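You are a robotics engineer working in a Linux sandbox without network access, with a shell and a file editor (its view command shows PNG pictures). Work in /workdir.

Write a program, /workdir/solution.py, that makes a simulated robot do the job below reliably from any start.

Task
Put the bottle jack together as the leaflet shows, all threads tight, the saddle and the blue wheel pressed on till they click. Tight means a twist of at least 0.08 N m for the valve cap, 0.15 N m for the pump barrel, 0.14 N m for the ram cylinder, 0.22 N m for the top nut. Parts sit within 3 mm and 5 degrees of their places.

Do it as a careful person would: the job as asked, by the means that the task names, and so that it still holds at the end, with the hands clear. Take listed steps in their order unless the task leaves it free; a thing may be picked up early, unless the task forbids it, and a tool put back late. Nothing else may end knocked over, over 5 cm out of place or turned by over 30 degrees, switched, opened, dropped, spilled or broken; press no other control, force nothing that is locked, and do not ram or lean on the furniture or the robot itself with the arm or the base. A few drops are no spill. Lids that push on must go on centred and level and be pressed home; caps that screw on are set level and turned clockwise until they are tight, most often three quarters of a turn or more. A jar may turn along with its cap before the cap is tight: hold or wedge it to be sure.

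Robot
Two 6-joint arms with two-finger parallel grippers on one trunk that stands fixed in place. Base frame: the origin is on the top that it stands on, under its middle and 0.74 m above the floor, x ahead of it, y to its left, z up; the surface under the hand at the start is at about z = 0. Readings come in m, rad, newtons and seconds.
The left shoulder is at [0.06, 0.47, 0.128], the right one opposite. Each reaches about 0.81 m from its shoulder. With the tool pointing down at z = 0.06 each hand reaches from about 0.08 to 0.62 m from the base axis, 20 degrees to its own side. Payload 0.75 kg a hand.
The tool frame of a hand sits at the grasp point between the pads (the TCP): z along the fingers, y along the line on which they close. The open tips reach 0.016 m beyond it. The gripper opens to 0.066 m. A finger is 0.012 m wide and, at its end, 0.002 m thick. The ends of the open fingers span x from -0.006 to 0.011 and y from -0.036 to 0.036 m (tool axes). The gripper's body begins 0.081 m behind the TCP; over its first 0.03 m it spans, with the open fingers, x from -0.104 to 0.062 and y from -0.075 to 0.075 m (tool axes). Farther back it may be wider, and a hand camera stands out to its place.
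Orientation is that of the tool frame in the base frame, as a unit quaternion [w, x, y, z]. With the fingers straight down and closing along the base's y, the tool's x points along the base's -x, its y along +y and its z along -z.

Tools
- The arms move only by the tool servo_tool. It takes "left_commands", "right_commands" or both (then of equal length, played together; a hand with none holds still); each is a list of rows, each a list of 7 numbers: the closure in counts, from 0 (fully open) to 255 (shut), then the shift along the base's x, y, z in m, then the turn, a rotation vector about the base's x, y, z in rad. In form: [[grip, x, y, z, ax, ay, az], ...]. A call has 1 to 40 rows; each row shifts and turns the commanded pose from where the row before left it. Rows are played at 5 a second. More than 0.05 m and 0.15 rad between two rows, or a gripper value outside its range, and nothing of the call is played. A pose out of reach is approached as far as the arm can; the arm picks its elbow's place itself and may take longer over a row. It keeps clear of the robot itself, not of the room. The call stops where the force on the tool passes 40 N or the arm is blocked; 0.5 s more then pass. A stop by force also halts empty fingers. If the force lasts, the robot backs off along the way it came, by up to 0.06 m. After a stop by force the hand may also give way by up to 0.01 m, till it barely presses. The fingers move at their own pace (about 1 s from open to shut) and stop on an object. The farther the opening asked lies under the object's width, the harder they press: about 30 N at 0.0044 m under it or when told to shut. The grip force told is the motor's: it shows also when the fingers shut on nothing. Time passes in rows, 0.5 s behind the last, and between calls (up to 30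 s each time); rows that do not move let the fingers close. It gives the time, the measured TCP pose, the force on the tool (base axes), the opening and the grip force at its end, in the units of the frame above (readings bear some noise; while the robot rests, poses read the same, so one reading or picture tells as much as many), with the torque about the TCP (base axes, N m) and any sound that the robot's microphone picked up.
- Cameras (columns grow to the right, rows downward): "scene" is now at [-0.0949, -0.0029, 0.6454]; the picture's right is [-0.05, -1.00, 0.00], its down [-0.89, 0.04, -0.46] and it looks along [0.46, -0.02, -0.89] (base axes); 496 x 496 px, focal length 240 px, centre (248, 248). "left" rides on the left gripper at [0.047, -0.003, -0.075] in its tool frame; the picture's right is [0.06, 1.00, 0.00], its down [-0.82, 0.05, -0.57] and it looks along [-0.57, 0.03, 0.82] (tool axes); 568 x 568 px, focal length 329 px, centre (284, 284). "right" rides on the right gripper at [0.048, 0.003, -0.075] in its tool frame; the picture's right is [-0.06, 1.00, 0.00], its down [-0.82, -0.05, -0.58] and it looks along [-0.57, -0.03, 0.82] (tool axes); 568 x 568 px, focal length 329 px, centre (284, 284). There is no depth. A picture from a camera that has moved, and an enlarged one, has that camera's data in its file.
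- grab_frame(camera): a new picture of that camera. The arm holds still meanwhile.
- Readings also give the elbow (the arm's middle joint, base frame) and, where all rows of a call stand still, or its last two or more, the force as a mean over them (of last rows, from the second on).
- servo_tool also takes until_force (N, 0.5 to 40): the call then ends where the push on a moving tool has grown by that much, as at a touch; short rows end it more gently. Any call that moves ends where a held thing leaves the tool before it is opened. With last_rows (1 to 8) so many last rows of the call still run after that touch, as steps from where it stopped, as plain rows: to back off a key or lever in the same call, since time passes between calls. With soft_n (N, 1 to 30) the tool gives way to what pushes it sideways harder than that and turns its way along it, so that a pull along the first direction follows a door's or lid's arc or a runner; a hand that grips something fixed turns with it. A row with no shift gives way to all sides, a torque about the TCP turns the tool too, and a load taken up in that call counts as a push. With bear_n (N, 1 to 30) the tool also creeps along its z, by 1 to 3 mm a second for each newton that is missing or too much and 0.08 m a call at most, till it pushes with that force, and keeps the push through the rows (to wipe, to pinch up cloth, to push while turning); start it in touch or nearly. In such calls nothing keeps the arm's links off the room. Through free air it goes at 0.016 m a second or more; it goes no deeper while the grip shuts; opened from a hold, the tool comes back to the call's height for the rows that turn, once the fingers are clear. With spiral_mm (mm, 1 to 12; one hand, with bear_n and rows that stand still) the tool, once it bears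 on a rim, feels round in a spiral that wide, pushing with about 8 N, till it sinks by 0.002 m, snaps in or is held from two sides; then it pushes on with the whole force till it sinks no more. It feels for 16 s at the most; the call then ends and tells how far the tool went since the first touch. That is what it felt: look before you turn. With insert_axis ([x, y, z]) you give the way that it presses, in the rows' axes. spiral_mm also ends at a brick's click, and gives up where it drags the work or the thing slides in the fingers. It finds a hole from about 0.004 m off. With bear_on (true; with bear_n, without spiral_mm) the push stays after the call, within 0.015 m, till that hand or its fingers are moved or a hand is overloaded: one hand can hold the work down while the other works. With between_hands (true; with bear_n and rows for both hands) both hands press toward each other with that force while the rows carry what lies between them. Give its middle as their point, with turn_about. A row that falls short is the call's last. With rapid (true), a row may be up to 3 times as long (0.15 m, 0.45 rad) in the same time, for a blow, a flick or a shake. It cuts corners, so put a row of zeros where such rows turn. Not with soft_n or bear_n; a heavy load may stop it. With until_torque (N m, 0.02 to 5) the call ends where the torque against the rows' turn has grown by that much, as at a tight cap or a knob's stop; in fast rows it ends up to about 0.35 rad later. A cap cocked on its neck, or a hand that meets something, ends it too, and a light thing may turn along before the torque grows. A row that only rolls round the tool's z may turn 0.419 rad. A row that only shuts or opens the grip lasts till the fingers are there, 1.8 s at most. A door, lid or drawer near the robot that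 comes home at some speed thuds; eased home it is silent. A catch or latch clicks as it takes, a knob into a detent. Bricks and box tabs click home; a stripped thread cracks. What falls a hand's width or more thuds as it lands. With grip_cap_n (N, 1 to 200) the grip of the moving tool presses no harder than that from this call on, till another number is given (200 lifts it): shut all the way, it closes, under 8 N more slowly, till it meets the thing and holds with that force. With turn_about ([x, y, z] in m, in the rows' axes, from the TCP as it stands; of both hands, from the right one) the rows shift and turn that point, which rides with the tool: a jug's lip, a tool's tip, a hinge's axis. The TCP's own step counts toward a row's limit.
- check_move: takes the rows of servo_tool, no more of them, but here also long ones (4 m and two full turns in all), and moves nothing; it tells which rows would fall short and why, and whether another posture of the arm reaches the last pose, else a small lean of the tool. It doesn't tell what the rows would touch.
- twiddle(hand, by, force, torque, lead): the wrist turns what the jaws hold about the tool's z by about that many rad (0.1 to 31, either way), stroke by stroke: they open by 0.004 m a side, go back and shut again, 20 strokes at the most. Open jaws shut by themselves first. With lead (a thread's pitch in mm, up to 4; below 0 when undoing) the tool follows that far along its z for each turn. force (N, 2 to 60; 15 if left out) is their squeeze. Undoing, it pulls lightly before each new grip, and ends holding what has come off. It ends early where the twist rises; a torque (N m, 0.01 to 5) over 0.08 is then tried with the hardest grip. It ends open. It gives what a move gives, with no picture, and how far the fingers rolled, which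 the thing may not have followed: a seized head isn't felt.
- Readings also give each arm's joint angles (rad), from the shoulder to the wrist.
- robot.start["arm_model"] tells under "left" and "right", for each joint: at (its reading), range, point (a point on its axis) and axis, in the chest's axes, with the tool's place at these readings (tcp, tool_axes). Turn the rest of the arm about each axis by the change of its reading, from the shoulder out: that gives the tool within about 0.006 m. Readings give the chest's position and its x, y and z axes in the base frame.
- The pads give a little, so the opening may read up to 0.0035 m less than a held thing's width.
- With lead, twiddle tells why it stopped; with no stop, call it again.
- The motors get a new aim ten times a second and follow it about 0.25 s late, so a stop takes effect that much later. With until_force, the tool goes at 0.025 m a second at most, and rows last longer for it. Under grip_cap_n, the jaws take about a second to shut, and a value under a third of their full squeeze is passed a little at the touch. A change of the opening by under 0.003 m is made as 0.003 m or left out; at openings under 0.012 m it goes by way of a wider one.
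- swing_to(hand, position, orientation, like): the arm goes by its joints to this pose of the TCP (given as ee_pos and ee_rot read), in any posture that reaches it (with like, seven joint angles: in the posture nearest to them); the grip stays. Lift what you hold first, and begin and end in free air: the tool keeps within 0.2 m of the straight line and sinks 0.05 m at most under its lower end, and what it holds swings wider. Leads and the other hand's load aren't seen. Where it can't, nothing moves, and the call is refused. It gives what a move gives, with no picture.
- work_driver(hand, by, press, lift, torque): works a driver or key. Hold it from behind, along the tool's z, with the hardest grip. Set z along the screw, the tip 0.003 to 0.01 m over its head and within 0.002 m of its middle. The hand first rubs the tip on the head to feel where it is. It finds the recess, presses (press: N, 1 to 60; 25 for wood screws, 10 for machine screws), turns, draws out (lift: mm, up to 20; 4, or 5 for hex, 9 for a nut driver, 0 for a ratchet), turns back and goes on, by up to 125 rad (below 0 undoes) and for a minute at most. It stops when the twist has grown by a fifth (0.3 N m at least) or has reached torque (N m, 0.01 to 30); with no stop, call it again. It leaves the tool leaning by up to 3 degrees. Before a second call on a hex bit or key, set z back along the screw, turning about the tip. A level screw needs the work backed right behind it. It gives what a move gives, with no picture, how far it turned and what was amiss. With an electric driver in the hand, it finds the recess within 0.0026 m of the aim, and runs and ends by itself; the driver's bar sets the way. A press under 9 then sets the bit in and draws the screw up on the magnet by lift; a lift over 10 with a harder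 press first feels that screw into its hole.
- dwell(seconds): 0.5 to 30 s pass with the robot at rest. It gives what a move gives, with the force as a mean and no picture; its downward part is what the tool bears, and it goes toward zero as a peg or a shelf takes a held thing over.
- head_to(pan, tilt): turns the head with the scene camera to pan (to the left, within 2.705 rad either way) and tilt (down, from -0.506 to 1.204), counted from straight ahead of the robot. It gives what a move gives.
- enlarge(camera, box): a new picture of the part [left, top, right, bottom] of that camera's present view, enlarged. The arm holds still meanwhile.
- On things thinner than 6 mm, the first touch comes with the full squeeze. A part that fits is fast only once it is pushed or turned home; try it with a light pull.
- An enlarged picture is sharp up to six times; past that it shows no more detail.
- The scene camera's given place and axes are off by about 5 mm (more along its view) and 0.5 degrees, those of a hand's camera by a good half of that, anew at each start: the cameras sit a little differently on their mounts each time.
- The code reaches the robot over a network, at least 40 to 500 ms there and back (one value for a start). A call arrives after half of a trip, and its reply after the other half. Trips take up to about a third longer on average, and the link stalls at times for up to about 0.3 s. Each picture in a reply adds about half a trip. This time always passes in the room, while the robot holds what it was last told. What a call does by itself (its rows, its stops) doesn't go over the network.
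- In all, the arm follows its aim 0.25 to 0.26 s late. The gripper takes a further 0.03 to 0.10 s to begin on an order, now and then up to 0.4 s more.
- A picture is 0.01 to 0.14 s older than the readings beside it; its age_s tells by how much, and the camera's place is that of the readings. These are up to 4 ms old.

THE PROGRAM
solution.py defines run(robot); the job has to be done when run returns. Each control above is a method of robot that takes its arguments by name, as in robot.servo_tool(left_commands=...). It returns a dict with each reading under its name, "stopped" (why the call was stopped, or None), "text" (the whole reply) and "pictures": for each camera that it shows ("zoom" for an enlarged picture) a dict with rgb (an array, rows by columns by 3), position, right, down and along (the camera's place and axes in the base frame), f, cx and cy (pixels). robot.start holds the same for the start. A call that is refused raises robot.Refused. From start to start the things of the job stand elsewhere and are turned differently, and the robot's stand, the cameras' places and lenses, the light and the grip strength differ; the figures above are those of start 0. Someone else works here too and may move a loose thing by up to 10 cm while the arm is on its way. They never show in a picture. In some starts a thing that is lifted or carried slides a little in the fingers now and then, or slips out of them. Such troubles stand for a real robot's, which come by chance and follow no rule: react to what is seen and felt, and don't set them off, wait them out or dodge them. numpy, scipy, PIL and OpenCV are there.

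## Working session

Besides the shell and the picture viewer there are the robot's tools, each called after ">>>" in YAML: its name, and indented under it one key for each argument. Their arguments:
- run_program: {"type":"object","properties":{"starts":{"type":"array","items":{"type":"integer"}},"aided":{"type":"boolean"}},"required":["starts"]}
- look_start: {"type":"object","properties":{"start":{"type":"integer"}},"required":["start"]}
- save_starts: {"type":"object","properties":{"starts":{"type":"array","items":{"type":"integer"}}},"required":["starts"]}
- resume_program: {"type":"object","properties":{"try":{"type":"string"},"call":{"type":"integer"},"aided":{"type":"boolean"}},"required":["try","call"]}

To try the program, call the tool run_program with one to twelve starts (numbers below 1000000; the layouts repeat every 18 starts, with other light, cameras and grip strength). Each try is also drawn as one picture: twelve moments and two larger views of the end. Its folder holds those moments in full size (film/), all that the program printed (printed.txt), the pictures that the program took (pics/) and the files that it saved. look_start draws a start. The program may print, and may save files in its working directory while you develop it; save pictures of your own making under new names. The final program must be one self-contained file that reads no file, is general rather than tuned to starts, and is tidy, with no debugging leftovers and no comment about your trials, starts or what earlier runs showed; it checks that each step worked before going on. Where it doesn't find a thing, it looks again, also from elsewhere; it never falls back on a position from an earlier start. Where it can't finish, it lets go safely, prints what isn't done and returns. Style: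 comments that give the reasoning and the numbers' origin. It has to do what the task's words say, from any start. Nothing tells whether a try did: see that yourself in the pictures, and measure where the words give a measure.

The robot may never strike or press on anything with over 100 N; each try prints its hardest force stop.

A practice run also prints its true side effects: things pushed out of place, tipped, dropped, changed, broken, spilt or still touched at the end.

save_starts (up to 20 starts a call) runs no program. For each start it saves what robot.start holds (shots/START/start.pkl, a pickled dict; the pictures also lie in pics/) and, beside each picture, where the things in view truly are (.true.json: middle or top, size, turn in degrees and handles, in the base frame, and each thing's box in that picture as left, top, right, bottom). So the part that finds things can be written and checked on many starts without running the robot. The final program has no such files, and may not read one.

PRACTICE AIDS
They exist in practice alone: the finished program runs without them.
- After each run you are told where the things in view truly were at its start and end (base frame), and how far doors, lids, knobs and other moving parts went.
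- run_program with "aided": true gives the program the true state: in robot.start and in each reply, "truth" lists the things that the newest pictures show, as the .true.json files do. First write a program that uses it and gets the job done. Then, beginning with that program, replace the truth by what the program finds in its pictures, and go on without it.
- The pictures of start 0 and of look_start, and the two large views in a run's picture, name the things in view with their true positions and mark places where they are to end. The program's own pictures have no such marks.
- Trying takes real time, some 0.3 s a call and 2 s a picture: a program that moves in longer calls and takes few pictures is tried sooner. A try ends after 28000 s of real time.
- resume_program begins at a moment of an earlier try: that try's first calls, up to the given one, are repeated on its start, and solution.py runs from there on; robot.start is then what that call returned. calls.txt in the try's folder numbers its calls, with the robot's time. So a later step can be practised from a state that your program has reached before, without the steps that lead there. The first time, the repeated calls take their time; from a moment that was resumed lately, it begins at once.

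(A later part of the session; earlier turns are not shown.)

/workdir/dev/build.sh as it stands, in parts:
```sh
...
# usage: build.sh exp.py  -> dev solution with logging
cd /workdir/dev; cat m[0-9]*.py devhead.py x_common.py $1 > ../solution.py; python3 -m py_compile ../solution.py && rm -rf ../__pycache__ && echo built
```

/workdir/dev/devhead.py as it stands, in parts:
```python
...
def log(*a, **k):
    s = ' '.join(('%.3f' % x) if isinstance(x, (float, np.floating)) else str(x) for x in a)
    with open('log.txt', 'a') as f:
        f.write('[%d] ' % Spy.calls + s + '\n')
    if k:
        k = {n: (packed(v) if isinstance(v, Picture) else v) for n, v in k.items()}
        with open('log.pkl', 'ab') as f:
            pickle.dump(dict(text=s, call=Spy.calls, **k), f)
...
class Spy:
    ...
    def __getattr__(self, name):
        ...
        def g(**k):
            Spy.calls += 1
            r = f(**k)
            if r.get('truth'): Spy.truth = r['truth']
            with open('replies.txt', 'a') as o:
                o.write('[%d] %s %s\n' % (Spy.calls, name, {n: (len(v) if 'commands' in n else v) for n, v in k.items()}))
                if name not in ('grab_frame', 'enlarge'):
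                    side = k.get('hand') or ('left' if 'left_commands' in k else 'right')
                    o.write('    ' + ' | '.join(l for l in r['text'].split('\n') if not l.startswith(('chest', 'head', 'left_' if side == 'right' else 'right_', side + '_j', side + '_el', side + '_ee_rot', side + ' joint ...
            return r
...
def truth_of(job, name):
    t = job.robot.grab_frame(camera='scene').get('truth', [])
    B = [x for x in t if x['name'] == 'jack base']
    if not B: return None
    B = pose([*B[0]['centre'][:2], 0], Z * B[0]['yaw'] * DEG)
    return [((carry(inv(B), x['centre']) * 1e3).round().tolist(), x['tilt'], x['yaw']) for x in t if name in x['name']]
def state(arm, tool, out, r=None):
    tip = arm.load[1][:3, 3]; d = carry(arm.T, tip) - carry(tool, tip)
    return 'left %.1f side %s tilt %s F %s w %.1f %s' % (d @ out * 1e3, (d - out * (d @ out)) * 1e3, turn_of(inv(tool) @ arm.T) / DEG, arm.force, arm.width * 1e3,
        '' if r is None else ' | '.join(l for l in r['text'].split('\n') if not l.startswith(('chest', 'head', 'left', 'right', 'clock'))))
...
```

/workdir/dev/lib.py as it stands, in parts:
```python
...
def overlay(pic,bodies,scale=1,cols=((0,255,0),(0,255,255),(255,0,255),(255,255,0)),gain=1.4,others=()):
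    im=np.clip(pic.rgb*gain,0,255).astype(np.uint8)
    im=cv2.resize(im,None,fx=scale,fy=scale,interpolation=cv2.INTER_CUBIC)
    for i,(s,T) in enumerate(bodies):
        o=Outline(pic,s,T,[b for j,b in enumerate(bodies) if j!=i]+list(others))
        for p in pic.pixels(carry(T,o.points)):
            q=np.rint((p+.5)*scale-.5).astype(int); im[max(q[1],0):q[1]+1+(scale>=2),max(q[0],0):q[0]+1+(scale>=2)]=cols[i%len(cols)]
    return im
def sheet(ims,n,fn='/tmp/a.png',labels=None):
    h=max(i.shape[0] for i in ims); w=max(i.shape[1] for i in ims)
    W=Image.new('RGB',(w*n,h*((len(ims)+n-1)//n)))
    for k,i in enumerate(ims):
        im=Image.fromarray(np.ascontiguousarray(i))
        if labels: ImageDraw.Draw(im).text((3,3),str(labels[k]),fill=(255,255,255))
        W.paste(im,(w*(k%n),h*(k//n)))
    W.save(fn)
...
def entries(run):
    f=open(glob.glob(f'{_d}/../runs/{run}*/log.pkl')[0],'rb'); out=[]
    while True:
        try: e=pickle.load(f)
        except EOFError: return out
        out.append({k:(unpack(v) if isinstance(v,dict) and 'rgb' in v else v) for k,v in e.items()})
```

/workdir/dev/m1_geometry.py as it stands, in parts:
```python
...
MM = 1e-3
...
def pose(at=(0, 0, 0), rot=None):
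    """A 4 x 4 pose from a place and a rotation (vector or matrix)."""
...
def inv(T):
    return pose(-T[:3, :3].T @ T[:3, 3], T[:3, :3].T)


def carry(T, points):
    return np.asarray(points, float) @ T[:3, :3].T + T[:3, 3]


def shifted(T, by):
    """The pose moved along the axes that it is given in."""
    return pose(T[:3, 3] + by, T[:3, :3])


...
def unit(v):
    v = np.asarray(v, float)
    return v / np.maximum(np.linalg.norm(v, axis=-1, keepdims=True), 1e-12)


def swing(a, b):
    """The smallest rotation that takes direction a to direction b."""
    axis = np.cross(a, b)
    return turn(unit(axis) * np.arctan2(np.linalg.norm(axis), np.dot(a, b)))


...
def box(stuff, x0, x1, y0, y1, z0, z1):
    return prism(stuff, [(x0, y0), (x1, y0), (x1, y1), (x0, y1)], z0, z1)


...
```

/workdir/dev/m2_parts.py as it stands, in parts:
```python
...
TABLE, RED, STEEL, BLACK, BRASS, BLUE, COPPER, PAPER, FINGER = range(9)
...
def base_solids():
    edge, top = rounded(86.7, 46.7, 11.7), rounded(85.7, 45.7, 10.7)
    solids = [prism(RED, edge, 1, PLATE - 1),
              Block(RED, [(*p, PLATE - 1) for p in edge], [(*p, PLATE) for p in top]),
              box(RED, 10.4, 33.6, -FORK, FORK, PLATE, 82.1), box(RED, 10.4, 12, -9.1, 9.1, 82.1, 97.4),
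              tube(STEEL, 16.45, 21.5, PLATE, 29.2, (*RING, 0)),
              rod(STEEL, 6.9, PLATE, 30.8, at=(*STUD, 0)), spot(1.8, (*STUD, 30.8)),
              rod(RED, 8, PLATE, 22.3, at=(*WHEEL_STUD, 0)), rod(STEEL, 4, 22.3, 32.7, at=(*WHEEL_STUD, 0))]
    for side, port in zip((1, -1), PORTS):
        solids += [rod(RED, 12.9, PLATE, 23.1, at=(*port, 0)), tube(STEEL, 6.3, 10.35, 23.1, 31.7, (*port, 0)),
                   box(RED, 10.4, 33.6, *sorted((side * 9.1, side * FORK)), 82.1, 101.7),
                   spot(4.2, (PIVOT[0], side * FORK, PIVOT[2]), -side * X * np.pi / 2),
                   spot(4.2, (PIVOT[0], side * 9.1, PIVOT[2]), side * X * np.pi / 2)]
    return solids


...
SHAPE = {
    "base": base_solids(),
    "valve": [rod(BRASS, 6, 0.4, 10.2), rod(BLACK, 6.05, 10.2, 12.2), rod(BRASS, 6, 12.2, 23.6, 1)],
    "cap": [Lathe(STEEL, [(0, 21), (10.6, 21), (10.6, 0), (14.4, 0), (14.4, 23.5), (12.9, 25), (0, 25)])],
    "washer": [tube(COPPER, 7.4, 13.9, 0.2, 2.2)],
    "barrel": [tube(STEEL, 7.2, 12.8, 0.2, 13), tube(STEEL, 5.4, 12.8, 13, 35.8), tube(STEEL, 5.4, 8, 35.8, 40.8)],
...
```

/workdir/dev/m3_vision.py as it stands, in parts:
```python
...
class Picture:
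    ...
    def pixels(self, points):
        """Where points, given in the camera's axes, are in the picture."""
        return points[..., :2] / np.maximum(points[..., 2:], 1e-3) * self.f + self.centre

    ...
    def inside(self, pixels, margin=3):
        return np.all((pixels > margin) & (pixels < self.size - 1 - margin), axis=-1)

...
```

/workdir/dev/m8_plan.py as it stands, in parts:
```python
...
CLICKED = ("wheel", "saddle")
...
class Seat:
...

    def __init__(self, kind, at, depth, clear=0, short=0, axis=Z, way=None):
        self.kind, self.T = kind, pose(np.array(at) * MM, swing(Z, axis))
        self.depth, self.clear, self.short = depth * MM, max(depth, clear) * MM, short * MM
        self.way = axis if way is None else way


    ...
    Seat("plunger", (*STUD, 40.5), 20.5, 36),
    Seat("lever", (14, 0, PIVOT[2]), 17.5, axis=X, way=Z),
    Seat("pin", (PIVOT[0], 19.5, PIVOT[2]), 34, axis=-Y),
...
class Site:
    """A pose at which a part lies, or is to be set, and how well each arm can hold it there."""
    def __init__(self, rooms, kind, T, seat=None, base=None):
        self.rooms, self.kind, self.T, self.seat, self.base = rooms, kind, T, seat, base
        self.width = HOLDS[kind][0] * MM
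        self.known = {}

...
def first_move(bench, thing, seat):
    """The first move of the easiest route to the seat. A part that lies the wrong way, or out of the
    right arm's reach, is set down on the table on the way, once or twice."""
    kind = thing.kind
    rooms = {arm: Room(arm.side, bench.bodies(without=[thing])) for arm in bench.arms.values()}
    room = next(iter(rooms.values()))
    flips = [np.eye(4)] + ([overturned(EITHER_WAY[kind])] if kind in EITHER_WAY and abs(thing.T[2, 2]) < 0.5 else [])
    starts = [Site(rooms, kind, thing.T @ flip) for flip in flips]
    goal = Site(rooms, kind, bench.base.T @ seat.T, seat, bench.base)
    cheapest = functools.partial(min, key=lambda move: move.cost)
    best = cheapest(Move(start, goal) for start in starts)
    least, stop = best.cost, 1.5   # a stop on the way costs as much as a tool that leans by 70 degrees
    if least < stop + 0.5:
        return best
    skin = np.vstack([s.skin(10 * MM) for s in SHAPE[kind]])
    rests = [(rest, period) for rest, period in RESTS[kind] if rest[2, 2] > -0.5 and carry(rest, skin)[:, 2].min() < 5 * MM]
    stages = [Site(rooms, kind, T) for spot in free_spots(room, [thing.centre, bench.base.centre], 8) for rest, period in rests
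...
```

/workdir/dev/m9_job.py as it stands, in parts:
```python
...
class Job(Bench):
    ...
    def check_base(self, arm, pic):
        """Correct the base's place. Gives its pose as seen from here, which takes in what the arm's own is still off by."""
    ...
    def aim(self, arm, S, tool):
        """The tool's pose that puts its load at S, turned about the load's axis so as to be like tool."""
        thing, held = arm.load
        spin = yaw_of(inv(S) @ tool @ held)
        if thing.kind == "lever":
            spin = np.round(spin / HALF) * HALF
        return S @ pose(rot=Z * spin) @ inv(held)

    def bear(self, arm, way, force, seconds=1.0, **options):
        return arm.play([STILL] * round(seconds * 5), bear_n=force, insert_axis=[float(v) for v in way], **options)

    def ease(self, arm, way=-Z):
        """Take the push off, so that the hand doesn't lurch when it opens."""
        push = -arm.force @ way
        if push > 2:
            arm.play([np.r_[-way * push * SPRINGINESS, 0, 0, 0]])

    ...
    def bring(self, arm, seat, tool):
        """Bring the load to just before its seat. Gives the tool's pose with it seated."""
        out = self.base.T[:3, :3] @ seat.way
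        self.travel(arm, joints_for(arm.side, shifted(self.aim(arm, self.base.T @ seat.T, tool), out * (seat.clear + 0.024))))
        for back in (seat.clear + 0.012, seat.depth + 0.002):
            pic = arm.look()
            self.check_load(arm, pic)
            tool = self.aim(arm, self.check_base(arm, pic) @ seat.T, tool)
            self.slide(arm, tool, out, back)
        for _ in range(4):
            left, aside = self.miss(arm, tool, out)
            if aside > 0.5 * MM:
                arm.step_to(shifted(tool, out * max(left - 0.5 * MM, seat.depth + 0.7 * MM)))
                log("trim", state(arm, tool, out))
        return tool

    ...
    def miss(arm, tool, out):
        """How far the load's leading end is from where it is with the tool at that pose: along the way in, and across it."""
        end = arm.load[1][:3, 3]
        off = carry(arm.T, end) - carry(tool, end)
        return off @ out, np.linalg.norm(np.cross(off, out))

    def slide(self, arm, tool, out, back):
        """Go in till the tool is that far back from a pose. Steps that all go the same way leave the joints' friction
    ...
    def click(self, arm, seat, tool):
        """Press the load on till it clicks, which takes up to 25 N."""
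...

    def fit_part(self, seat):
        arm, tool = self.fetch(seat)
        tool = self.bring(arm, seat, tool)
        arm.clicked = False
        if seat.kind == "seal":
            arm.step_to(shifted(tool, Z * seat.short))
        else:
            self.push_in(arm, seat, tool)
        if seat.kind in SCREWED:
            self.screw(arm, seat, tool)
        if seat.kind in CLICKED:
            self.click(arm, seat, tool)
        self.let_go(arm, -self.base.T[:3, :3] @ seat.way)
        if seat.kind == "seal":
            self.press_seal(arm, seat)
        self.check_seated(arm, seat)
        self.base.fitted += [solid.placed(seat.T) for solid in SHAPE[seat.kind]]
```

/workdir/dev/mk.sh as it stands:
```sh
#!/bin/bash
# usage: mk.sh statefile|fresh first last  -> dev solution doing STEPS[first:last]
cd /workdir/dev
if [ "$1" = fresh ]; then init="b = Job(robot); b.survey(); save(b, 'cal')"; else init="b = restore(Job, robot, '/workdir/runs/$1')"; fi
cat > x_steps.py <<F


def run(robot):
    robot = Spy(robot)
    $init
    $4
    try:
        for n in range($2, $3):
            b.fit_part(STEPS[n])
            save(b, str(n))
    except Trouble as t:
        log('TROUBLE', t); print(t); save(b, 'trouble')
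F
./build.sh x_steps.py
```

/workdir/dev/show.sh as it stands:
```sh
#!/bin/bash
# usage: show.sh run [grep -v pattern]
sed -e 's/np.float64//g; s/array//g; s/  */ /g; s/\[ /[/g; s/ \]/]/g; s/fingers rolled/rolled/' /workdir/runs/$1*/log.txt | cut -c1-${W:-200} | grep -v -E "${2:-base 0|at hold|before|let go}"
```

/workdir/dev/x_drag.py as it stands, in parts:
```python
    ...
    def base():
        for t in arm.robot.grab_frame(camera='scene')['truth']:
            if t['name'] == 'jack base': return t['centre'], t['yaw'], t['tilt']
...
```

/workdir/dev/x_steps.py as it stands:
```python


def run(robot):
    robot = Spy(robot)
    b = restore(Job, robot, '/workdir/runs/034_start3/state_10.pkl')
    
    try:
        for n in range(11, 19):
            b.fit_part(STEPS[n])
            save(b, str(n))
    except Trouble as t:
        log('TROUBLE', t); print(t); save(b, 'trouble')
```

>>> resume_program:
  try: "034_start3"
  call: 766
  aided: true

```text
start 3: the program ran to its end; ended at 2092 s after 251 calls; force stops 0; side effects: jack lever is still touched; picture: runs/037_start3/film.png
truly, at the start (base frame, m): jack base middle [0.279, 0.058, 0.051], turned -90.0 degrees; check valve middle [0.366, 0.176, 0.012], turned -30.0 degrees; copper washer middle [0.428, 0.322, 0.017], turned -96.0 degrees; return spring middle [0.36, -0.166, 0.01], turned -20.0 degrees; pump plunger middle [0.474, 0.128, 0.021], turned -127.0 degrees; tank seal middle [0.461, 0.458, 0.019], turned -96.0 degrees; tank seal middle [0.452, 0.378, 0.019], turned -96.0 degrees; jack ram middle [0.52, -0.152, 0.073], turned -67.0 degrees; oil tank middle [0.351, 0.475, 0.045], turned -175.0 degrees; pump lever middle [0.332, -0.095, 0.009], turned -26.0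 degrees; pivot pin middle [0.462, 0.024, 0.01], turned 169.0 degrees; jack handle middle [0.338, -0.255, 0.011], turned 33.0 degrees; valve cap middle [0.312, 0.394, 0.013], turned 166.0 degrees; valve cap middle [0.265, 0.199, 0.013], turned 84.0 degrees; pump barrel middle [0.449, -0.07, 0.013], turned -138.0 degrees; ram cylinder middle [0.118, 0.239, 0.015], turned 104.0 degrees
truly, at the end (base frame, m): jack base middle [0.28, 0.054, 0.051], turned -90.0 degrees; copper washer middle [0.279, -0.01, 0.019], turned 28.0 degrees; return spring middle [0.279, -0.012, 0.066], turned 12.0 degrees; pump plunger middle [0.28, -0.011, 0.062], turned -150.0 degrees; tank seal middle [0.28, 0.081, 0.111], turned -55.0 degrees; tank seal middle [0.281, 0.08, 0.02], turned -92.0 degrees; oil tank middle [0.28, 0.082, 0.068], turned 124.0 degrees; pump lever middle [0.283, -0.011, 0.105], turned -90.0 degrees; pivot pin middle [0.462, 0.024, 0.01], turned 169.0 degrees; jack handle middle [0.338, -0.255, 0.011], turned 33.0 degrees; valve cap middle [0.251, 0.121, 0.036], turned 61.0 degrees; valve cap middle [0.309, 0.121, 0.036], turned 61.0 degrees; pump barrel middle [0.28, -0.011, 0.041], turned 88.0 degrees; top nut middle [0.28, 0.081, 0.127], turned 131.0 degrees; jack saddle middle [0.28, 0.081, 0.163], turned 66.0 degrees; release wheel middle [0.247, -0.001, 0.032], turned 69.0 degrees
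the lever does not go in
```

```bash
cd /workdir/dev; W=150 ./show.sh 037 "base 0|at hold|let go|twiddle"
```

```text
[766] plan nut 0.062 left tilts [0, 0] to [281.52 83.89 114.5] cam [-1. 0.] hold [0. -0. 14.]
[768] refind nut 0.886 [-5.14 -1.37 -0.] 1.401
[774] gripped 46.600 [-0.21 0.16 0.02 0.05 1.45 6.27]
[779] load nut 46.600 ((0.7), ([0.64, -0.43, 0.36, -0.08, 0.27, 0.])) ((0.73), ([0.65, -0.54, 0.43, -0.18, 0.77, 0.14]))
[780] slide left 65.9 side [-0.17 0.23 0.] tilt [0.54 0.45 -0.09] F [4.2 -8.3 -0.4] w 46.6 
[781] slide left 62.0 side [1.25 0.24 0.] tilt [-0.27 0.13 -0.25] F [4.8 -8.6 -0.1] w 46.6 
[782] load nut 46.600 ((0.69), ([-0.03, -0.08, 0.04, -0.06, 0.23, 0.03])) ((0.7), ([-0.1 , -0.12, 0.13, -0.3 , 0.66, 0.17]))
[783] slide left 47.0 side [0.85 0.5 0.] tilt [-0.29 0.33 -0.25] F [4. -7.3 0.] w 46.6 
[784] slide left 36.4 side [-1.27 -0.35 0.] tilt [0.2 -0.16 0.24] F [0.9 -5.1 -0.2] w 46.6 
[785] slide left 30.0 side [-1.1 0.09 0.] tilt [0.2 -0.16 0.24] F [0.1 -0.1 -1.9] w 46.6 
[786] slide left 27.8 side [0.04 0.18 0.] tilt [-0.21 -0.24 -0.24] F [1.6 -2.2 -0.7] w 46.6 
[787] slide left 27.0 side [-0.01 0.52 0.] tilt [-0.13 -0.16 -0.24] F [-0.3 1.1 -0.6] w 46.6 
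[788] slide left 25.6 side [0.24 0.1 0.] tilt [-0.21 -0.24 0.08] F [0.5 -0.5 0.2] w 46.6 
[789] slide left 23.0 side [0.21 -0.45 0.] tilt [-0.13 -0.16 0.08] F [-0.8 1.4 -2.1] w 46.6 
[790] slide left 20.0 side [-0.24 -0.1 0.] tilt [-0.05 -0.08 0.08] F [1.1 -1.1 -0.8] w 46.6 
[791] slide left 14.9 side [0.32 1.21 0.] tilt [-0.05 0.08 0.08] F [1.9 -2.5 -0.1] w 46.6 
[792] bear left 7.7 side [0.31 1.75 0.] tilt [-0.13 -0.16 0.08] F [0.89 -1.27 4.66] w 46.6 
[793] bear left 7.7 side [0.31 1.85 0.] tilt [-0.13 -0.16 0.08] F [0.03 0.34 4.16] w 46.6 
[793] strokes -2.171 2.360
[848] seated nut 0.493 [-0.46 -0.26 1.64 0.14 -0.26 -2.96] [([-27.0, 0.0, 127.0], 0, 131.0)]
[848] saved 11
[848] plan wheel 0.276 right tilts [15, 15] to [249.18 1.77 22.3] cam [0.25 -0.93] hold [-0. 0. 11.5]
[851] refind wheel 0.917 [8.55 7.09 -0.] -2.343
[856] gripped 23.700 [0.85 -0.87 0.66 3.16 0.88 6.61]
[861] load wheel 23.700 ((0.58), ([0.15, -0.15, 0.13, 0.01, -0. , -0.])) ((0.59), ([0.06, -0.22, 0.51, 0.06, -0.38, -0.01]))
[862] slide left 37.0 side [0.94 -2.01 0.] tilt [0.28 -0.14 0.16] F [1.6 2.1 1.9] w 23.7 
[863] slide left 32.5 side [-0.21 -1.71 0.] tilt [0. -0.04 0.04] F [0.4 1.5 3.4] w 23.7 
[864] slide left 28.7 side [-0.73 -0.71 0.] tilt [-0.02 0.09 0.02] F [-0.3 -2.7 1.1] w 23.7 
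[865] slide left 26.0 side [-1.15 0.14 0.] tilt [-0.38 0.06 0.03] F [0.1 1.6 2.] w 23.7 
[866] slide left 23.4 side [-0.59 0.79 0.] tilt [-0.38 -0.05 -0.1] F [0. 1.2 2.5] w 23.7 
[867] load wheel 23.700 ((0.62), ([0.03, -0.09, 0. , 0.01, -0. , -0.])) ((0.57), ([0.47, 0.05, -0.52, 0.06, 0.51, -0.02]))
[868] slide left 16.8 side [-0.55 -2.65 0.] tilt [0.2 0.07 -0.36] F [1.4 0.9 1.9] w 23.7 
[869] slide left 11.3 side [-0.34 -2.39 0.] tilt [0.44 0.22 0.04] F [-2.9 -6.5 0.9] w 23.7 
[870] trim left 11.2 side [-0.01 -0.65 0.] tilt [0.11 0.07 -0.04] F [-1. -1.3 1.7] w 23.7 
[871] trim left 11.2 side [0.09 -0.45 0.] tilt [0.11 0.07 -0.04] F [-0.2 0.4 1.] w 23.7 
[872] slide left 6.6 side [0.43 -0.7 0.] tilt [-0. -0.14 -0.08] F [0.4 1.5 3.3] w 23.7 
[873] bear left 1.6 side [1.12 0.17 0.] tilt [-0.33 -0.5 -0.11] F [-0.08 0.65 6.87] w 23.7 
[874] bear left 1.7 side [1.04 -0.31 0.] tilt [-0.23 -0.37 -0.1] F [-0.4 -0.55 7.73] w 23.7 
[875] press 12 left 0.6 side [0.71 -0.43 0.] tilt [-0.36 -0.5 -0.35] F [-0.82 -1.04 12.83] w 23.7 heard: snap
[880] seated wheel 0.759 [-0.08 -0.03 1.17 0.02 -0.19 -2.79] []
[880] saved 12
[880] plan saddle 0.131 left tilts [0, 0] to [281.83 83.66 154.5] cam [0.26 -0.97] hold [-0. 0. 10.5]
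[883] refind saddle 0.909 [3.59 -3.87 -0.] 0.089
[889] gripped 31.100 [-0.41 0.59 -2.31 0.13 0.46 -3.59]
[894] load saddle 31.100 ((0.69), ([1.29, -0.46, 0.33, 0.08, 0.09, -0.])) ((0.73), ([1.25, -0.41, 0.22, 0.59, 0.88, -0.01]))
[895] slide left 36.8 side [1.49 -1.86 0.] tilt [-0.35 0.19 -0.28] F [3.5 -7.5 0.7] w 31.1 
[896] slide left 29.7 side [-0.96 0.31 0.] tilt [0.11 0.25 0.08] F [4.1 -7.4 1.8] w 31.1 
[897] slide left 24.0 side [-0.41 0.82 0.] tilt [0.02 0. 0.08] F [2.7 -4. 1.2] w 31.1 
[898] slide left 20.2 side [-1.09 1.62 0.] tilt [-0.22 0.09 0.08] F [2.2 -4.6 1.6] w 31.1 
[899] load saddle 31.100 ((0.66), ([0.07, -0.03, -0.15, 0.02, 0.01, -0.])) ((0.71), ([-0.28, 0.14, -0.25, 0.47, 2.42, 0.01]))
[900] slide left 14.5 side [-1.42 1.63 0.] tilt [-0.52 0.22 0.08] F [3.3 -6.8 1.5] w 31.1 
[901] slide left 8.9 side [-1.27 0.94 0.] tilt [-0.39 0.12 0.08] F [4.3 -6.4 2.2] w 31.1 
[902] trim left 9.4 side [-1.06 0.59 0.] tilt [-0.28 0.14 0.08] F [-0.9 1.2 -3.1] w 31.1 
[903] trim left 9.8 side [-0.65 0.12 0.] tilt [-0.02 -0.06 0.08] F [1.2 -3.2 -0.9] w 31.1 
[904] trim left 9.5 side [-0.38 -0.66 0.] tilt [0.22 -0.15 0.08] F [2.5 -4.9 0.6] w 31.1 
[905] trim left 10.0 side [-1.27 1.18 0.] tilt [-0.28 0.14 0.08] F [-1.9 1.1 -3.2] w 31.1 
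[906] slide left 3.8 side [-0.58 0.41 0.] tilt [0.09 -0.05 0.08] F [3.3 -6.1 0.1] w 31.1 
[907] bear left 2.1 side [-0.72 0.19 0.] tilt [0.45 -0.11 0.07] F [2.81 -5.55 4.16] w 31.1 
[908] bear left 2.1 side [-0.72 0.25 0.] tilt [0.56 -0.1 0.07] F [2.09 -4.07 4.85] w 31.1 
[909] press 12 left 1.8 side [-0.44 -0.28 0.] tilt [1.52 -0.32 0.07] F [2.17 -4.21 12.23] w 31.1 
[910] press 19 left 0.2 side [-0. -0.99 0.] tilt [2.71 -0.62 0.07] F [1.39 -2.73 18.7] w 31.1 heard: snap
[915] seated saddle 0.612 [0.36 0.08 0.87 -0.3 0.4 -0.04] [([-27.0, 0.0, 163.0], 0, 66.0)]
[915] saved 13
[915] plan spring 0.205 right tilts [15, 15] to [282.42 -8.34 56.] cam [0.93 -0.25] hold [-0. -0. 14.5]
[918] refind spring 0.828 [5.5 3.62 0.] -0.093
[924] gripped 21.100 [0.65 -0.66 0.19 2.49 1.03 -3.73]
[929] load spring 21.100 ((0.74), ([0.43, 0.16, 0.23, -0.04, -0.03, 0.01])) ((0.72), ([0.67, 0.17, 0.36, -0.32, -1.5 , 0.08]))
[930] slide left 30.7 side [1.07 -0.5 0.] tilt [-0.12 0.01 -0.09] F [0.1 -2.3 -0.1] w 21.1 
[931] slide left 26.3 side [1.08 -0.19 0.] tilt [-0.18 0.26 -0.1] F [0.4 0.4 3.] w 21.1 
[932] slide left 21.4 side [0.35 0.9 0.] tilt [0.18 -0.24 0.28] F [3. 4.3 1.6] w 21.1 
[933] slide left 18.6 side [0.6 0.39 0.] tilt [0.41 -0.36 0.37] F [1.1 -0.7 1.3] w 21.1 
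[934] slide left 16.0 side [-1.36 0.25 0.] tilt [-0.12 0.06 -0.38] F [-1.4 -4.1 0.8] w 21.1 
[935] load spring 21.100 ((0.77), ([0.15, -0.04, 0.12, -0.02, -0. , 0.])) ((0.76), ([0.13, -0.04, 0.21, -0.23, -0.03, 0.06]))
[936] slide left 10.7 side [-1.19 -0.06 0.] tilt [-0.14 -0.11 -0.34] F [0.5 1.5 3.1] w 21.1 
[937] slide left 8.8 side [-0.22 1.58 0.] tilt [0.06 -0.56 -0.14] F [1.4 1.5 2.9] w 21.1 
[938] slide left 4.8 side [-1.7 -1.15 0.] tilt [-0.21 0.38 -0.04] F [-2.3 -4.4 0.4] w 21.1 
[939] trim left 5.0 side [-0.06 0.47 0.] tilt [0.1 0. 0.32] F [1.4 1.6 1.] w 21.1 
[940] slide left 3.3 side [-0.57 0.52 0.] tilt [0.01 -0.14 -0.26] F [1.8 2. 5.1] w 21.1 
[941] slide left 3.3 side [-0.61 0.64 0.] tilt [-0.08 -0.21 -0.25] F [-1.5 -3.9 1.1] w 21.1 
[942] slide left 3.1 side [-0.13 0.36 0.] tilt [0.2 -0.17 0.03] F [1.5 1.7 1.9] w 21.1 
[943] bear left -0.4 side [0.43 1.64 0.] tilt [0.06 -0.56 0.11] F [0.35 0.08 7.46] w 21.1 
[944] bear left -0.4 side [0.43 1.64 0.] tilt [0.06 -0.56 0.11] F [-0.09 0.03 6.25] w 21.1 
[949] seated spring 0.801 [-0.03 -0.23 -0.42 0.05 -0.46 -0.11] [([66.0, -1.0, 66.0], 0, 12.0)]
[949] saved 14
[949] plan plunger 0.400 left tilts [0, 0] to [282.31 -8.76 40.5] cam [-0.97 -0.26] hold [-0. 0. 40.]
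[952] refind plunger 0.892 [-2.9 4.8 0.] -3.396
[958] gripped 23.700 [1.17 -0.38 0.31 3.11 7.19 -4.61]
[963] load plunger 23.700 ((0.5), ([0.65, 0.18, 0.67, -0.06, 0.08, -0.])) ((0.65), ([-1.72, -0.4 , 4.15, -0.99, 1.97, 0.01]))
[964] slide left 55.5 side [1.47 -0.71 0.] tilt [-0.14 -0.15 0.04] F [4.7 -12.5 1.7] w 23.7 
[965] slide left 49.7 side [0.68 0.41 0.] tilt [0.02 -0.12 0.04] F [6.3 -10.8 1.7] w 23.7 
[966] slide left 47.5 side [0.67 0.53 0.] tilt [0.02 -0.12 0.04] F [2.3 -3.9 0.9] w 23.7 
[967] load plunger 23.700 ((0.69), ([-0.03, -0.1 , 0.11, -0.05, 0.03, 0.])) ((0.68), ([-0.29, -0.11, 0.41, -0.14, 0.28, 0.02]))
[968] slide left 36.4 side [-0.5 1.7 0.] tilt [-0.12 0.29 0.04] F [4.5 -9.8 0.5] w 23.7 
[969] slide left 28.5 side [-0.91 2.27 0.] tilt [-0.03 0.22 0.04] F [2.4 -5.2 0.9] w 23.7 
[970] slide left 29.0 side [-0.52 1.74 0.] tilt [-0.17 0.04 0.04] F [-3.7 6.4 -1.2] w 23.7 
[971] slide left 29.0 side [0.27 -2.81 0.] tilt [-0.02 -1.08 0.05] F [0.9 -1.3 1.3] w 23.7 
[972] trim left 27.5 side [-0.91 0.39 0.] tilt [0.15 0.09 0.04] F [-3.9 7.9 -3.] w 23.7 
[973] trim left 27.5 side [-0.91 0.29 0.] tilt [0.15 0.09 0.04] F [-3.2 6.5 -2.2] w 23.7 
[974] trim left 24.3 side [-0.47 0.24 0.] tilt [-0.01 0.06 0.04] F [2.3 -5. 0.7] w 23.7 
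[975] trim left 20.9 side [-0.39 0.77 0.] tilt [-0.01 0.06 0.04] F [2.6 -5.9 1.8] w 23.7 
[976] slide left 15.1 side [-0.71 1.1 0.] tilt [-0.01 0.06 -0.12] F [1.8 -4.5 1.8] w 23.7 
[977] bear left 1.0 side [-0.53 0.84 0.] tilt [-0.04 -0.35 -0.11] F [1.85 -3.57 4.01] w 23.7 
[978] bear left 0.8 side [-0.44 0.68 0.] tilt [-0.11 -0.44 -0.11] F [1.31 -3.71 5.71] w 23.7 
[983] seated plunger 0.799 [-0.11 0.2 -0.12 -0.61 -0.18 -0.08] [([65.0, 0.0, 62.0], 0, -150.0)]
[983] saved 15
[983] plan lever 0.471 right tilts [15, 15] to [282.19 42.84 93.] cam [-0.97 -0.] hold [0. 0. 52.]
[986] refind lever 0.983 [3.77 1.34 0.] 0.935
[995] gripped 15.500 [-0.07 0.26 0.55 -0.31 2.07 -1.56]
[1000] load lever 15.500 ((0.82), ([-0.05, 0.14, 0.54, 0.03, 0.14, -0.14])) ((0.82), ([-0.06, 0.15, 0.64, 0.03, 0.12, -0.19]))
[1001] slide left 39.1 side [1.22 -1.15 0.] tilt [-0.14 -0.69 0.45] F [5.5 9. -0.7] w 15.5 
[1002] slide left 33.0 side [-0.86 -0.93 0.] tilt [0.16 -0.14 0.16] F [4.8 7.4 -0.7] w 15.5 
[1003] slide left 29.1 side [-1.88 -0.92 0.] tilt [0.29 0.09 -0.19] F [2.2 3.6 0.8] w 15.5 
[1004] load lever 15.500 ((0.81), ([0.03, 0. , 0.11, 0. , -0.07, -0.04])) ((0.81), ([0.09, 0.02, 0.25, -0.04, -0.37, -0.12]))
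[1005] slide left 29.2 side [-1.15 0.61 0.] tilt [-0.1 0.58 -0.22] F [-1.1 -0.1 -0.1] w 15.5 
[1006] slide left 26.7 side [-0.71 0.29 0.] tilt [-0.17 0.33 -0.33] F [-1.4 -2.4 -1.4] w 15.5 
[1007] slide left 25.0 side [0.02 -0.27 0.] tilt [0.05 0.08 -0.13] F [-0.6 -0.4 0.] w 15.5 
[1008] slide left 21.0 side [-0.56 -1.82 0.] tilt [0.12 -0.15 0.01] F [0.6 0.6 0.5] w 15.5 
[1009] slide left 18.6 side [-0.22 -1.55 0.] tilt [0.24 -0.31 0.35] F [-1.4 -2.5 -0.3] w 15.5 
[1010] trim left 18.5 side [0.84 0.3 0.] tilt [-0.15 0.26 0.26] F [1.4 3.1 1.8] w 15.5 
[1011] trim left 18.5 side [0.59 0.07 0.] tilt [-0.05 0.18 0.12] F [-0.7 -2. -1.] w 15.5 
[1012] trim left 18.4 side [0.44 -0.15 0.] tilt [-0.04 0.03 0.05] F [0.4 1.6 -0.2] w 15.5 
[1013] slide left 18.3 side [0.64 0.19 0.] tilt [-0.11 0.25 -0.06] F [1.4 2. 5.5] w 15.5 
[1014] slide left 18.2 side [0.71 0.29 0.] tilt [-0.03 0.33 -0.05] F [1.5 1.3 7.4] w 15.5 
[1015] bear left 18.4 side [0.62 0.3 0.] tilt [-0.01 0.49 -0.13] F [0.83 1.34 5.16] w 15.5 
[1016] spiral left 13.2 side [0.79 -0.05 0.] tilt [-0.11 0.81 -0.46] F [1.38 2.03 7.64] w 15.5 the right tool went since the first touch: [0.0002, -0.
[1017] bear left 13.3 side [1.88 1.45 0.] tilt [-0.33 1.36 -0.67] F [0.46 0.51 4.66] w 15.5 
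[1017] TROUBLE the lever does not go in
[1017] saved trouble
```

```bash
cd /workdir/dev; export OMP_NUM_THREADS=1; python3 - <<'E'
from lib import *
es=[x for x in entries('037') if x['call'] in (983,986,1004) and 'pic' in x]
print([e['text'][:14] for e in es])
ims=[]
for e in es:
    p=e['pic']
    if e['text'].startswith('refind'): ims.append(overlay(p,[(SHAPE['lever'],inv(p.T)@e['T'])],3,gain=2.2)[:900,400:1300])
    if e['text'].startswith('load'): L=(SHAPE['lever'],inv(e['mount'])@e['seen'])
    if e['text'].startswith('base') and e['call']==1004:
        ims.append(overlay(p,[(SHAPE['base'],e['Tc']),L],3,gain=1.8)[:900,400:1300])
sheet(ims,2)
E
```

```text
['seated plunger', 'refind lever 0', 'load lever 15.', 'base 0.622 [-0']
```

View /tmp/a.png

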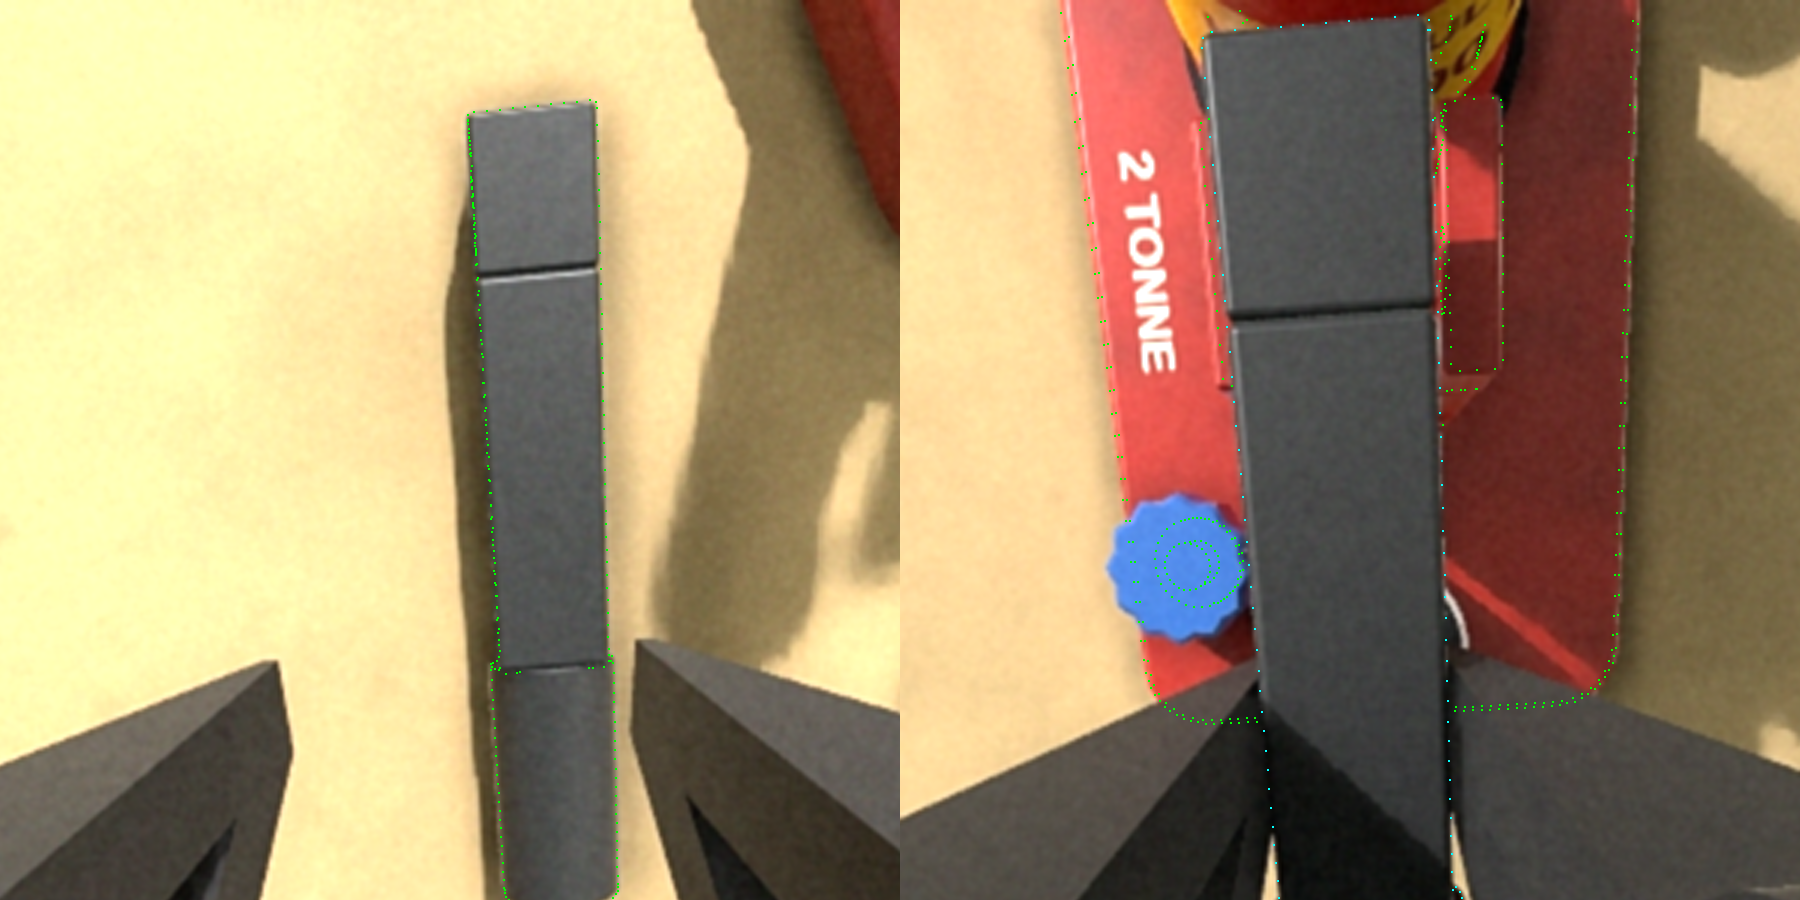

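```bash
cd /workdir/dev; export OMP_NUM_THREADS=1; python3 - <<'E'
from lib import *
out=[]
for run in ('011','016','017','026','028','034','037'):
    try: es=entries(run)
    except Exception as x: print(run,x); continue
    for e in es:
        if 'pic' not in e: continue
        T=e.get('Tc') if e['text'].startswith('base') else e.get('seen') if e['text'].startswith('view') else None
        if T is None: continue
        c=carry(T,[0.02,0,0.095]); u=e['pic'].pixels(c); d=carry(inv(T),[0,0,0])-[0.02,0,0.095]
        if e['pic'].inside(u,50) and u[1]<300: out.append((np.linalg.norm(c),run,e['call'],d,u,e,T))
out.sort(key=lambda o:o[0])
ims=[];lab=[]
for o in out:
    d=unit(o[3])
    if len(ims)<8 and (d[0]>0.25 or d[2]>0.93) and all(np.linalg.norm(d-l[1])>0.15 for l in lab):
        p=o[5]['pic']; s=5; im=overlay(p,[(SHAPE['base'],o[6])],s,gain=1.6); u=(o[4]*s).astype(int); ims.append(im[u[1]-220:u[1]+220,u[0]-220:u[0]+220]); lab.append((o[1]+' %d %.0f'%(o[2],o[0]*1e3),d))
sheet(ims,4,labels=[l[0]+str(l[1]) for l in lab])
E
```

```text
(no output)
```

View /tmp/a.png

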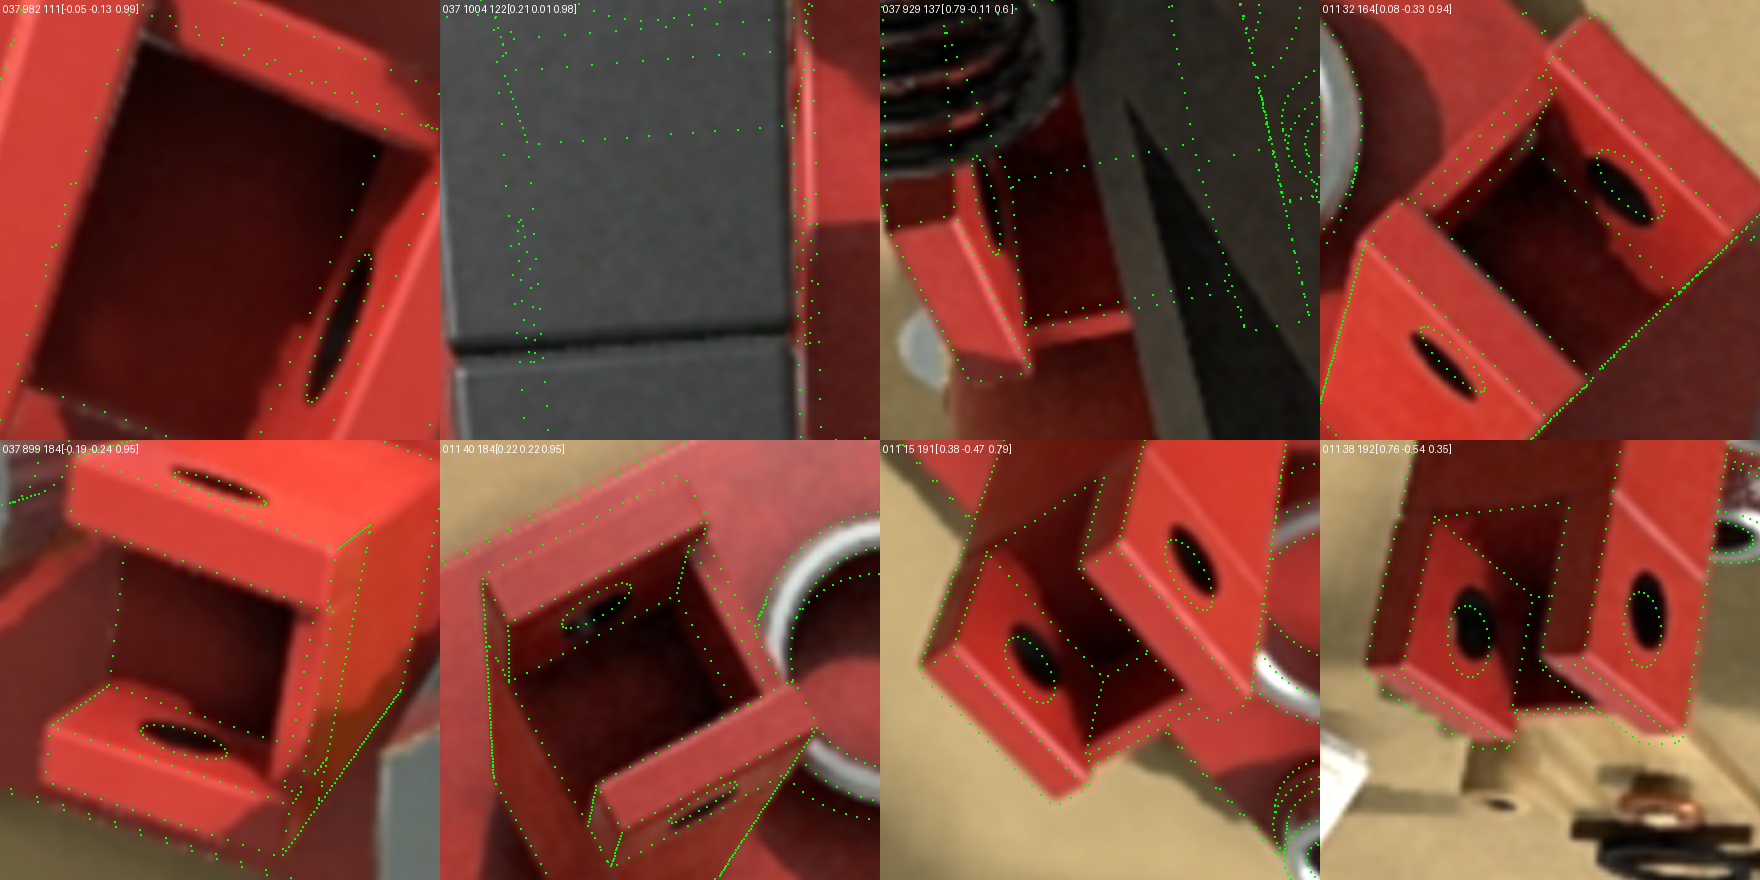

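```bash
cd /workdir/dev
python3 - <<'E'
s=open('m2_parts.py').read()
s=s.replace("box(RED, 10.4, 12, -9.1, 9.1, 82.1, 97.4)","box(RED, 10.4, 13.4, -9.1, 9.1, 82.1, 97.4)")
open('m2_parts.py','w').write(s)
s=open('m8_plan.py').read()
s=s.replace('''    def __init__(self, kind, at, depth, clear=0, short=0, axis=Z, way=None):
        self.kind, self.T = kind, pose(np.array(at) * MM, swing(Z, axis))
''','''    def __init__(self, kind, at, depth, clear=0, short=0, axis=Z, way=None, stand_off=0):
        self.kind, self.T = kind, pose(np.array(at) * MM, swing(Z, axis))
        self.entry = shifted(self.T, axis * stand_off * MM)
''')
s=s.replace('axis=X, way=Z),','axis=X, way=Z, stand_off=6),')
s=s.replace("goal = Site(rooms, kind, bench.base.T @ seat.T, seat, bench.base)","goal = Site(rooms, kind, bench.base.T @ seat.entry, seat, bench.base)")
open('m8_plan.py','w').write(s)
s=open('m9_job.py').read()
s=s.replace("self.aim(arm, self.base.T @ seat.T, tool), out * (seat.clear + 0.024)","self.aim(arm, self.base.T @ seat.entry, tool), out * (seat.clear + 0.024)")
s=s.replace("self.check_base(arm, pic) @ seat.T, tool)","self.check_base(arm, pic) @ seat.entry, tool)")
s=s.replace('''    def fit_part(self, seat):''','''    def push_home(self, arm, seat, tool):
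        """Slide the lever along the fork's floor up to its back wall, which brings the holes in line."""
        out = self.base.T[:3, 0]
        home = shifted(tool, -out * np.linalg.norm(seat.entry - seat.T) + Z * self.miss(arm, tool, Z)[0])
        self.ease(arm)
        self.slide(arm, home, out, 0)
        for _ in range(2):
            r = self.bear(arm, -out, 3)
            log("home", state(arm, home, out, r), truth_of(self, "lever"))
        self.ease(arm, -out)

    def fit_part(self, seat):''')
s=s.replace('''        if seat.kind in CLICKED:
            self.click(arm, seat, tool)
''','''        if seat.kind in CLICKED:
            self.click(arm, seat, tool)
        if seat.kind == "lever":
            self.push_home(arm, seat, tool)
''')
open('m9_job.py','w').write(s)
s=open('devhead.py').read()
s=s.replace('''            if r.get('truth'): Spy.truth = r['truth']
''','''            if r.get('truth'): Spy.truth = r['truth']
            with open('calls.pkl', 'ab') as o: pickle.dump((Spy.calls, name, k, {n: v for n, v in r.items() if n not in ('pictures', 'truth', 'text')}), o)
''')
open('devhead.py','w').write(s)
E
./mk.sh 037_start3/state_15.pkl 16 19
```

```text
built
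```

>>> resume_program:
  try: "037_start3"
  call: 983
  aided: true

```text
start 3: the program ran to its end; ended at 2194 s after 112 calls; force stops 0; side effects: none; picture: runs/038_start3/film.png
truly, at the start (base frame, m): jack base middle [0.279, 0.058, 0.051], turned -90.0 degrees; check valve middle [0.366, 0.176, 0.012], turned -30.0 degrees; copper washer middle [0.428, 0.322, 0.017], turned -96.0 degrees; return spring middle [0.36, -0.166, 0.01], turned -20.0 degrees; pump plunger middle [0.474, 0.128, 0.021], turned -127.0 degrees; tank seal middle [0.461, 0.458, 0.019], turned -96.0 degrees; tank seal middle [0.452, 0.378, 0.019], turned -96.0 degrees; jack ram middle [0.52, -0.152, 0.073], turned -67.0 degrees; oil tank middle [0.351, 0.475, 0.045], turned -175.0 degrees; pump lever middle [0.332, -0.095, 0.009], turned -26.0 degrees; pivot pin middle [0.462, 0.024, 0.01], turned 169.0 degrees; jack handle middle [0.338, -0.255, 0.011], turned 33.0 degrees; valve cap middle [0.312, 0.394, 0.013], turned 166.0 degrees; valve cap middle [0.265, 0.199, 0.013], turned 84.0 degrees; pump barrel middle [0.449, -0.07, 0.013], turned -138.0 degrees; ram cylinder middle [0.118, 0.239, 0.015], turned 104.0 degrees
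truly, at the end (base frame, m): jack base middle [0.28, 0.054, 0.051], turned -90.0 degrees; copper washer middle [0.279, -0.01, 0.019], turned 28.0 degrees; return spring middle [0.279, -0.012, 0.066], turned 12.0 degrees; pump plunger middle [0.28, -0.011, 0.062], turned -150.0 degrees; tank seal middle [0.28, 0.081, 0.111], turned -55.0 degrees; tank seal middle [0.281, 0.08, 0.02], turned -92.0 degrees; oil tank middle [0.281, 0.082, 0.068], turned 124.0 degrees; pump lever middle [0.28, -0.013, 0.092], turned -90.0 degrees; pivot pin middle [0.271, 0.031, 0.093], turned -90.0 degrees; jack handle middle [0.28, -0.111, 0.085], turned -90.0 degrees; valve cap middle [0.251, 0.121, 0.036], turned 62.0 degrees; valve cap middle [0.309, 0.121, 0.036], turned 61.0 degrees; pump barrel middle [0.28, -0.011, 0.041], turned 88.0 degrees; top nut middle [0.28, 0.081, 0.127], turned 131.0 degrees; jack saddle middle [0.28, 0.081, 0.163], turned 66.0 degrees; release wheel middle [0.247, -0.001, 0.032], turned 69.0 degrees
```

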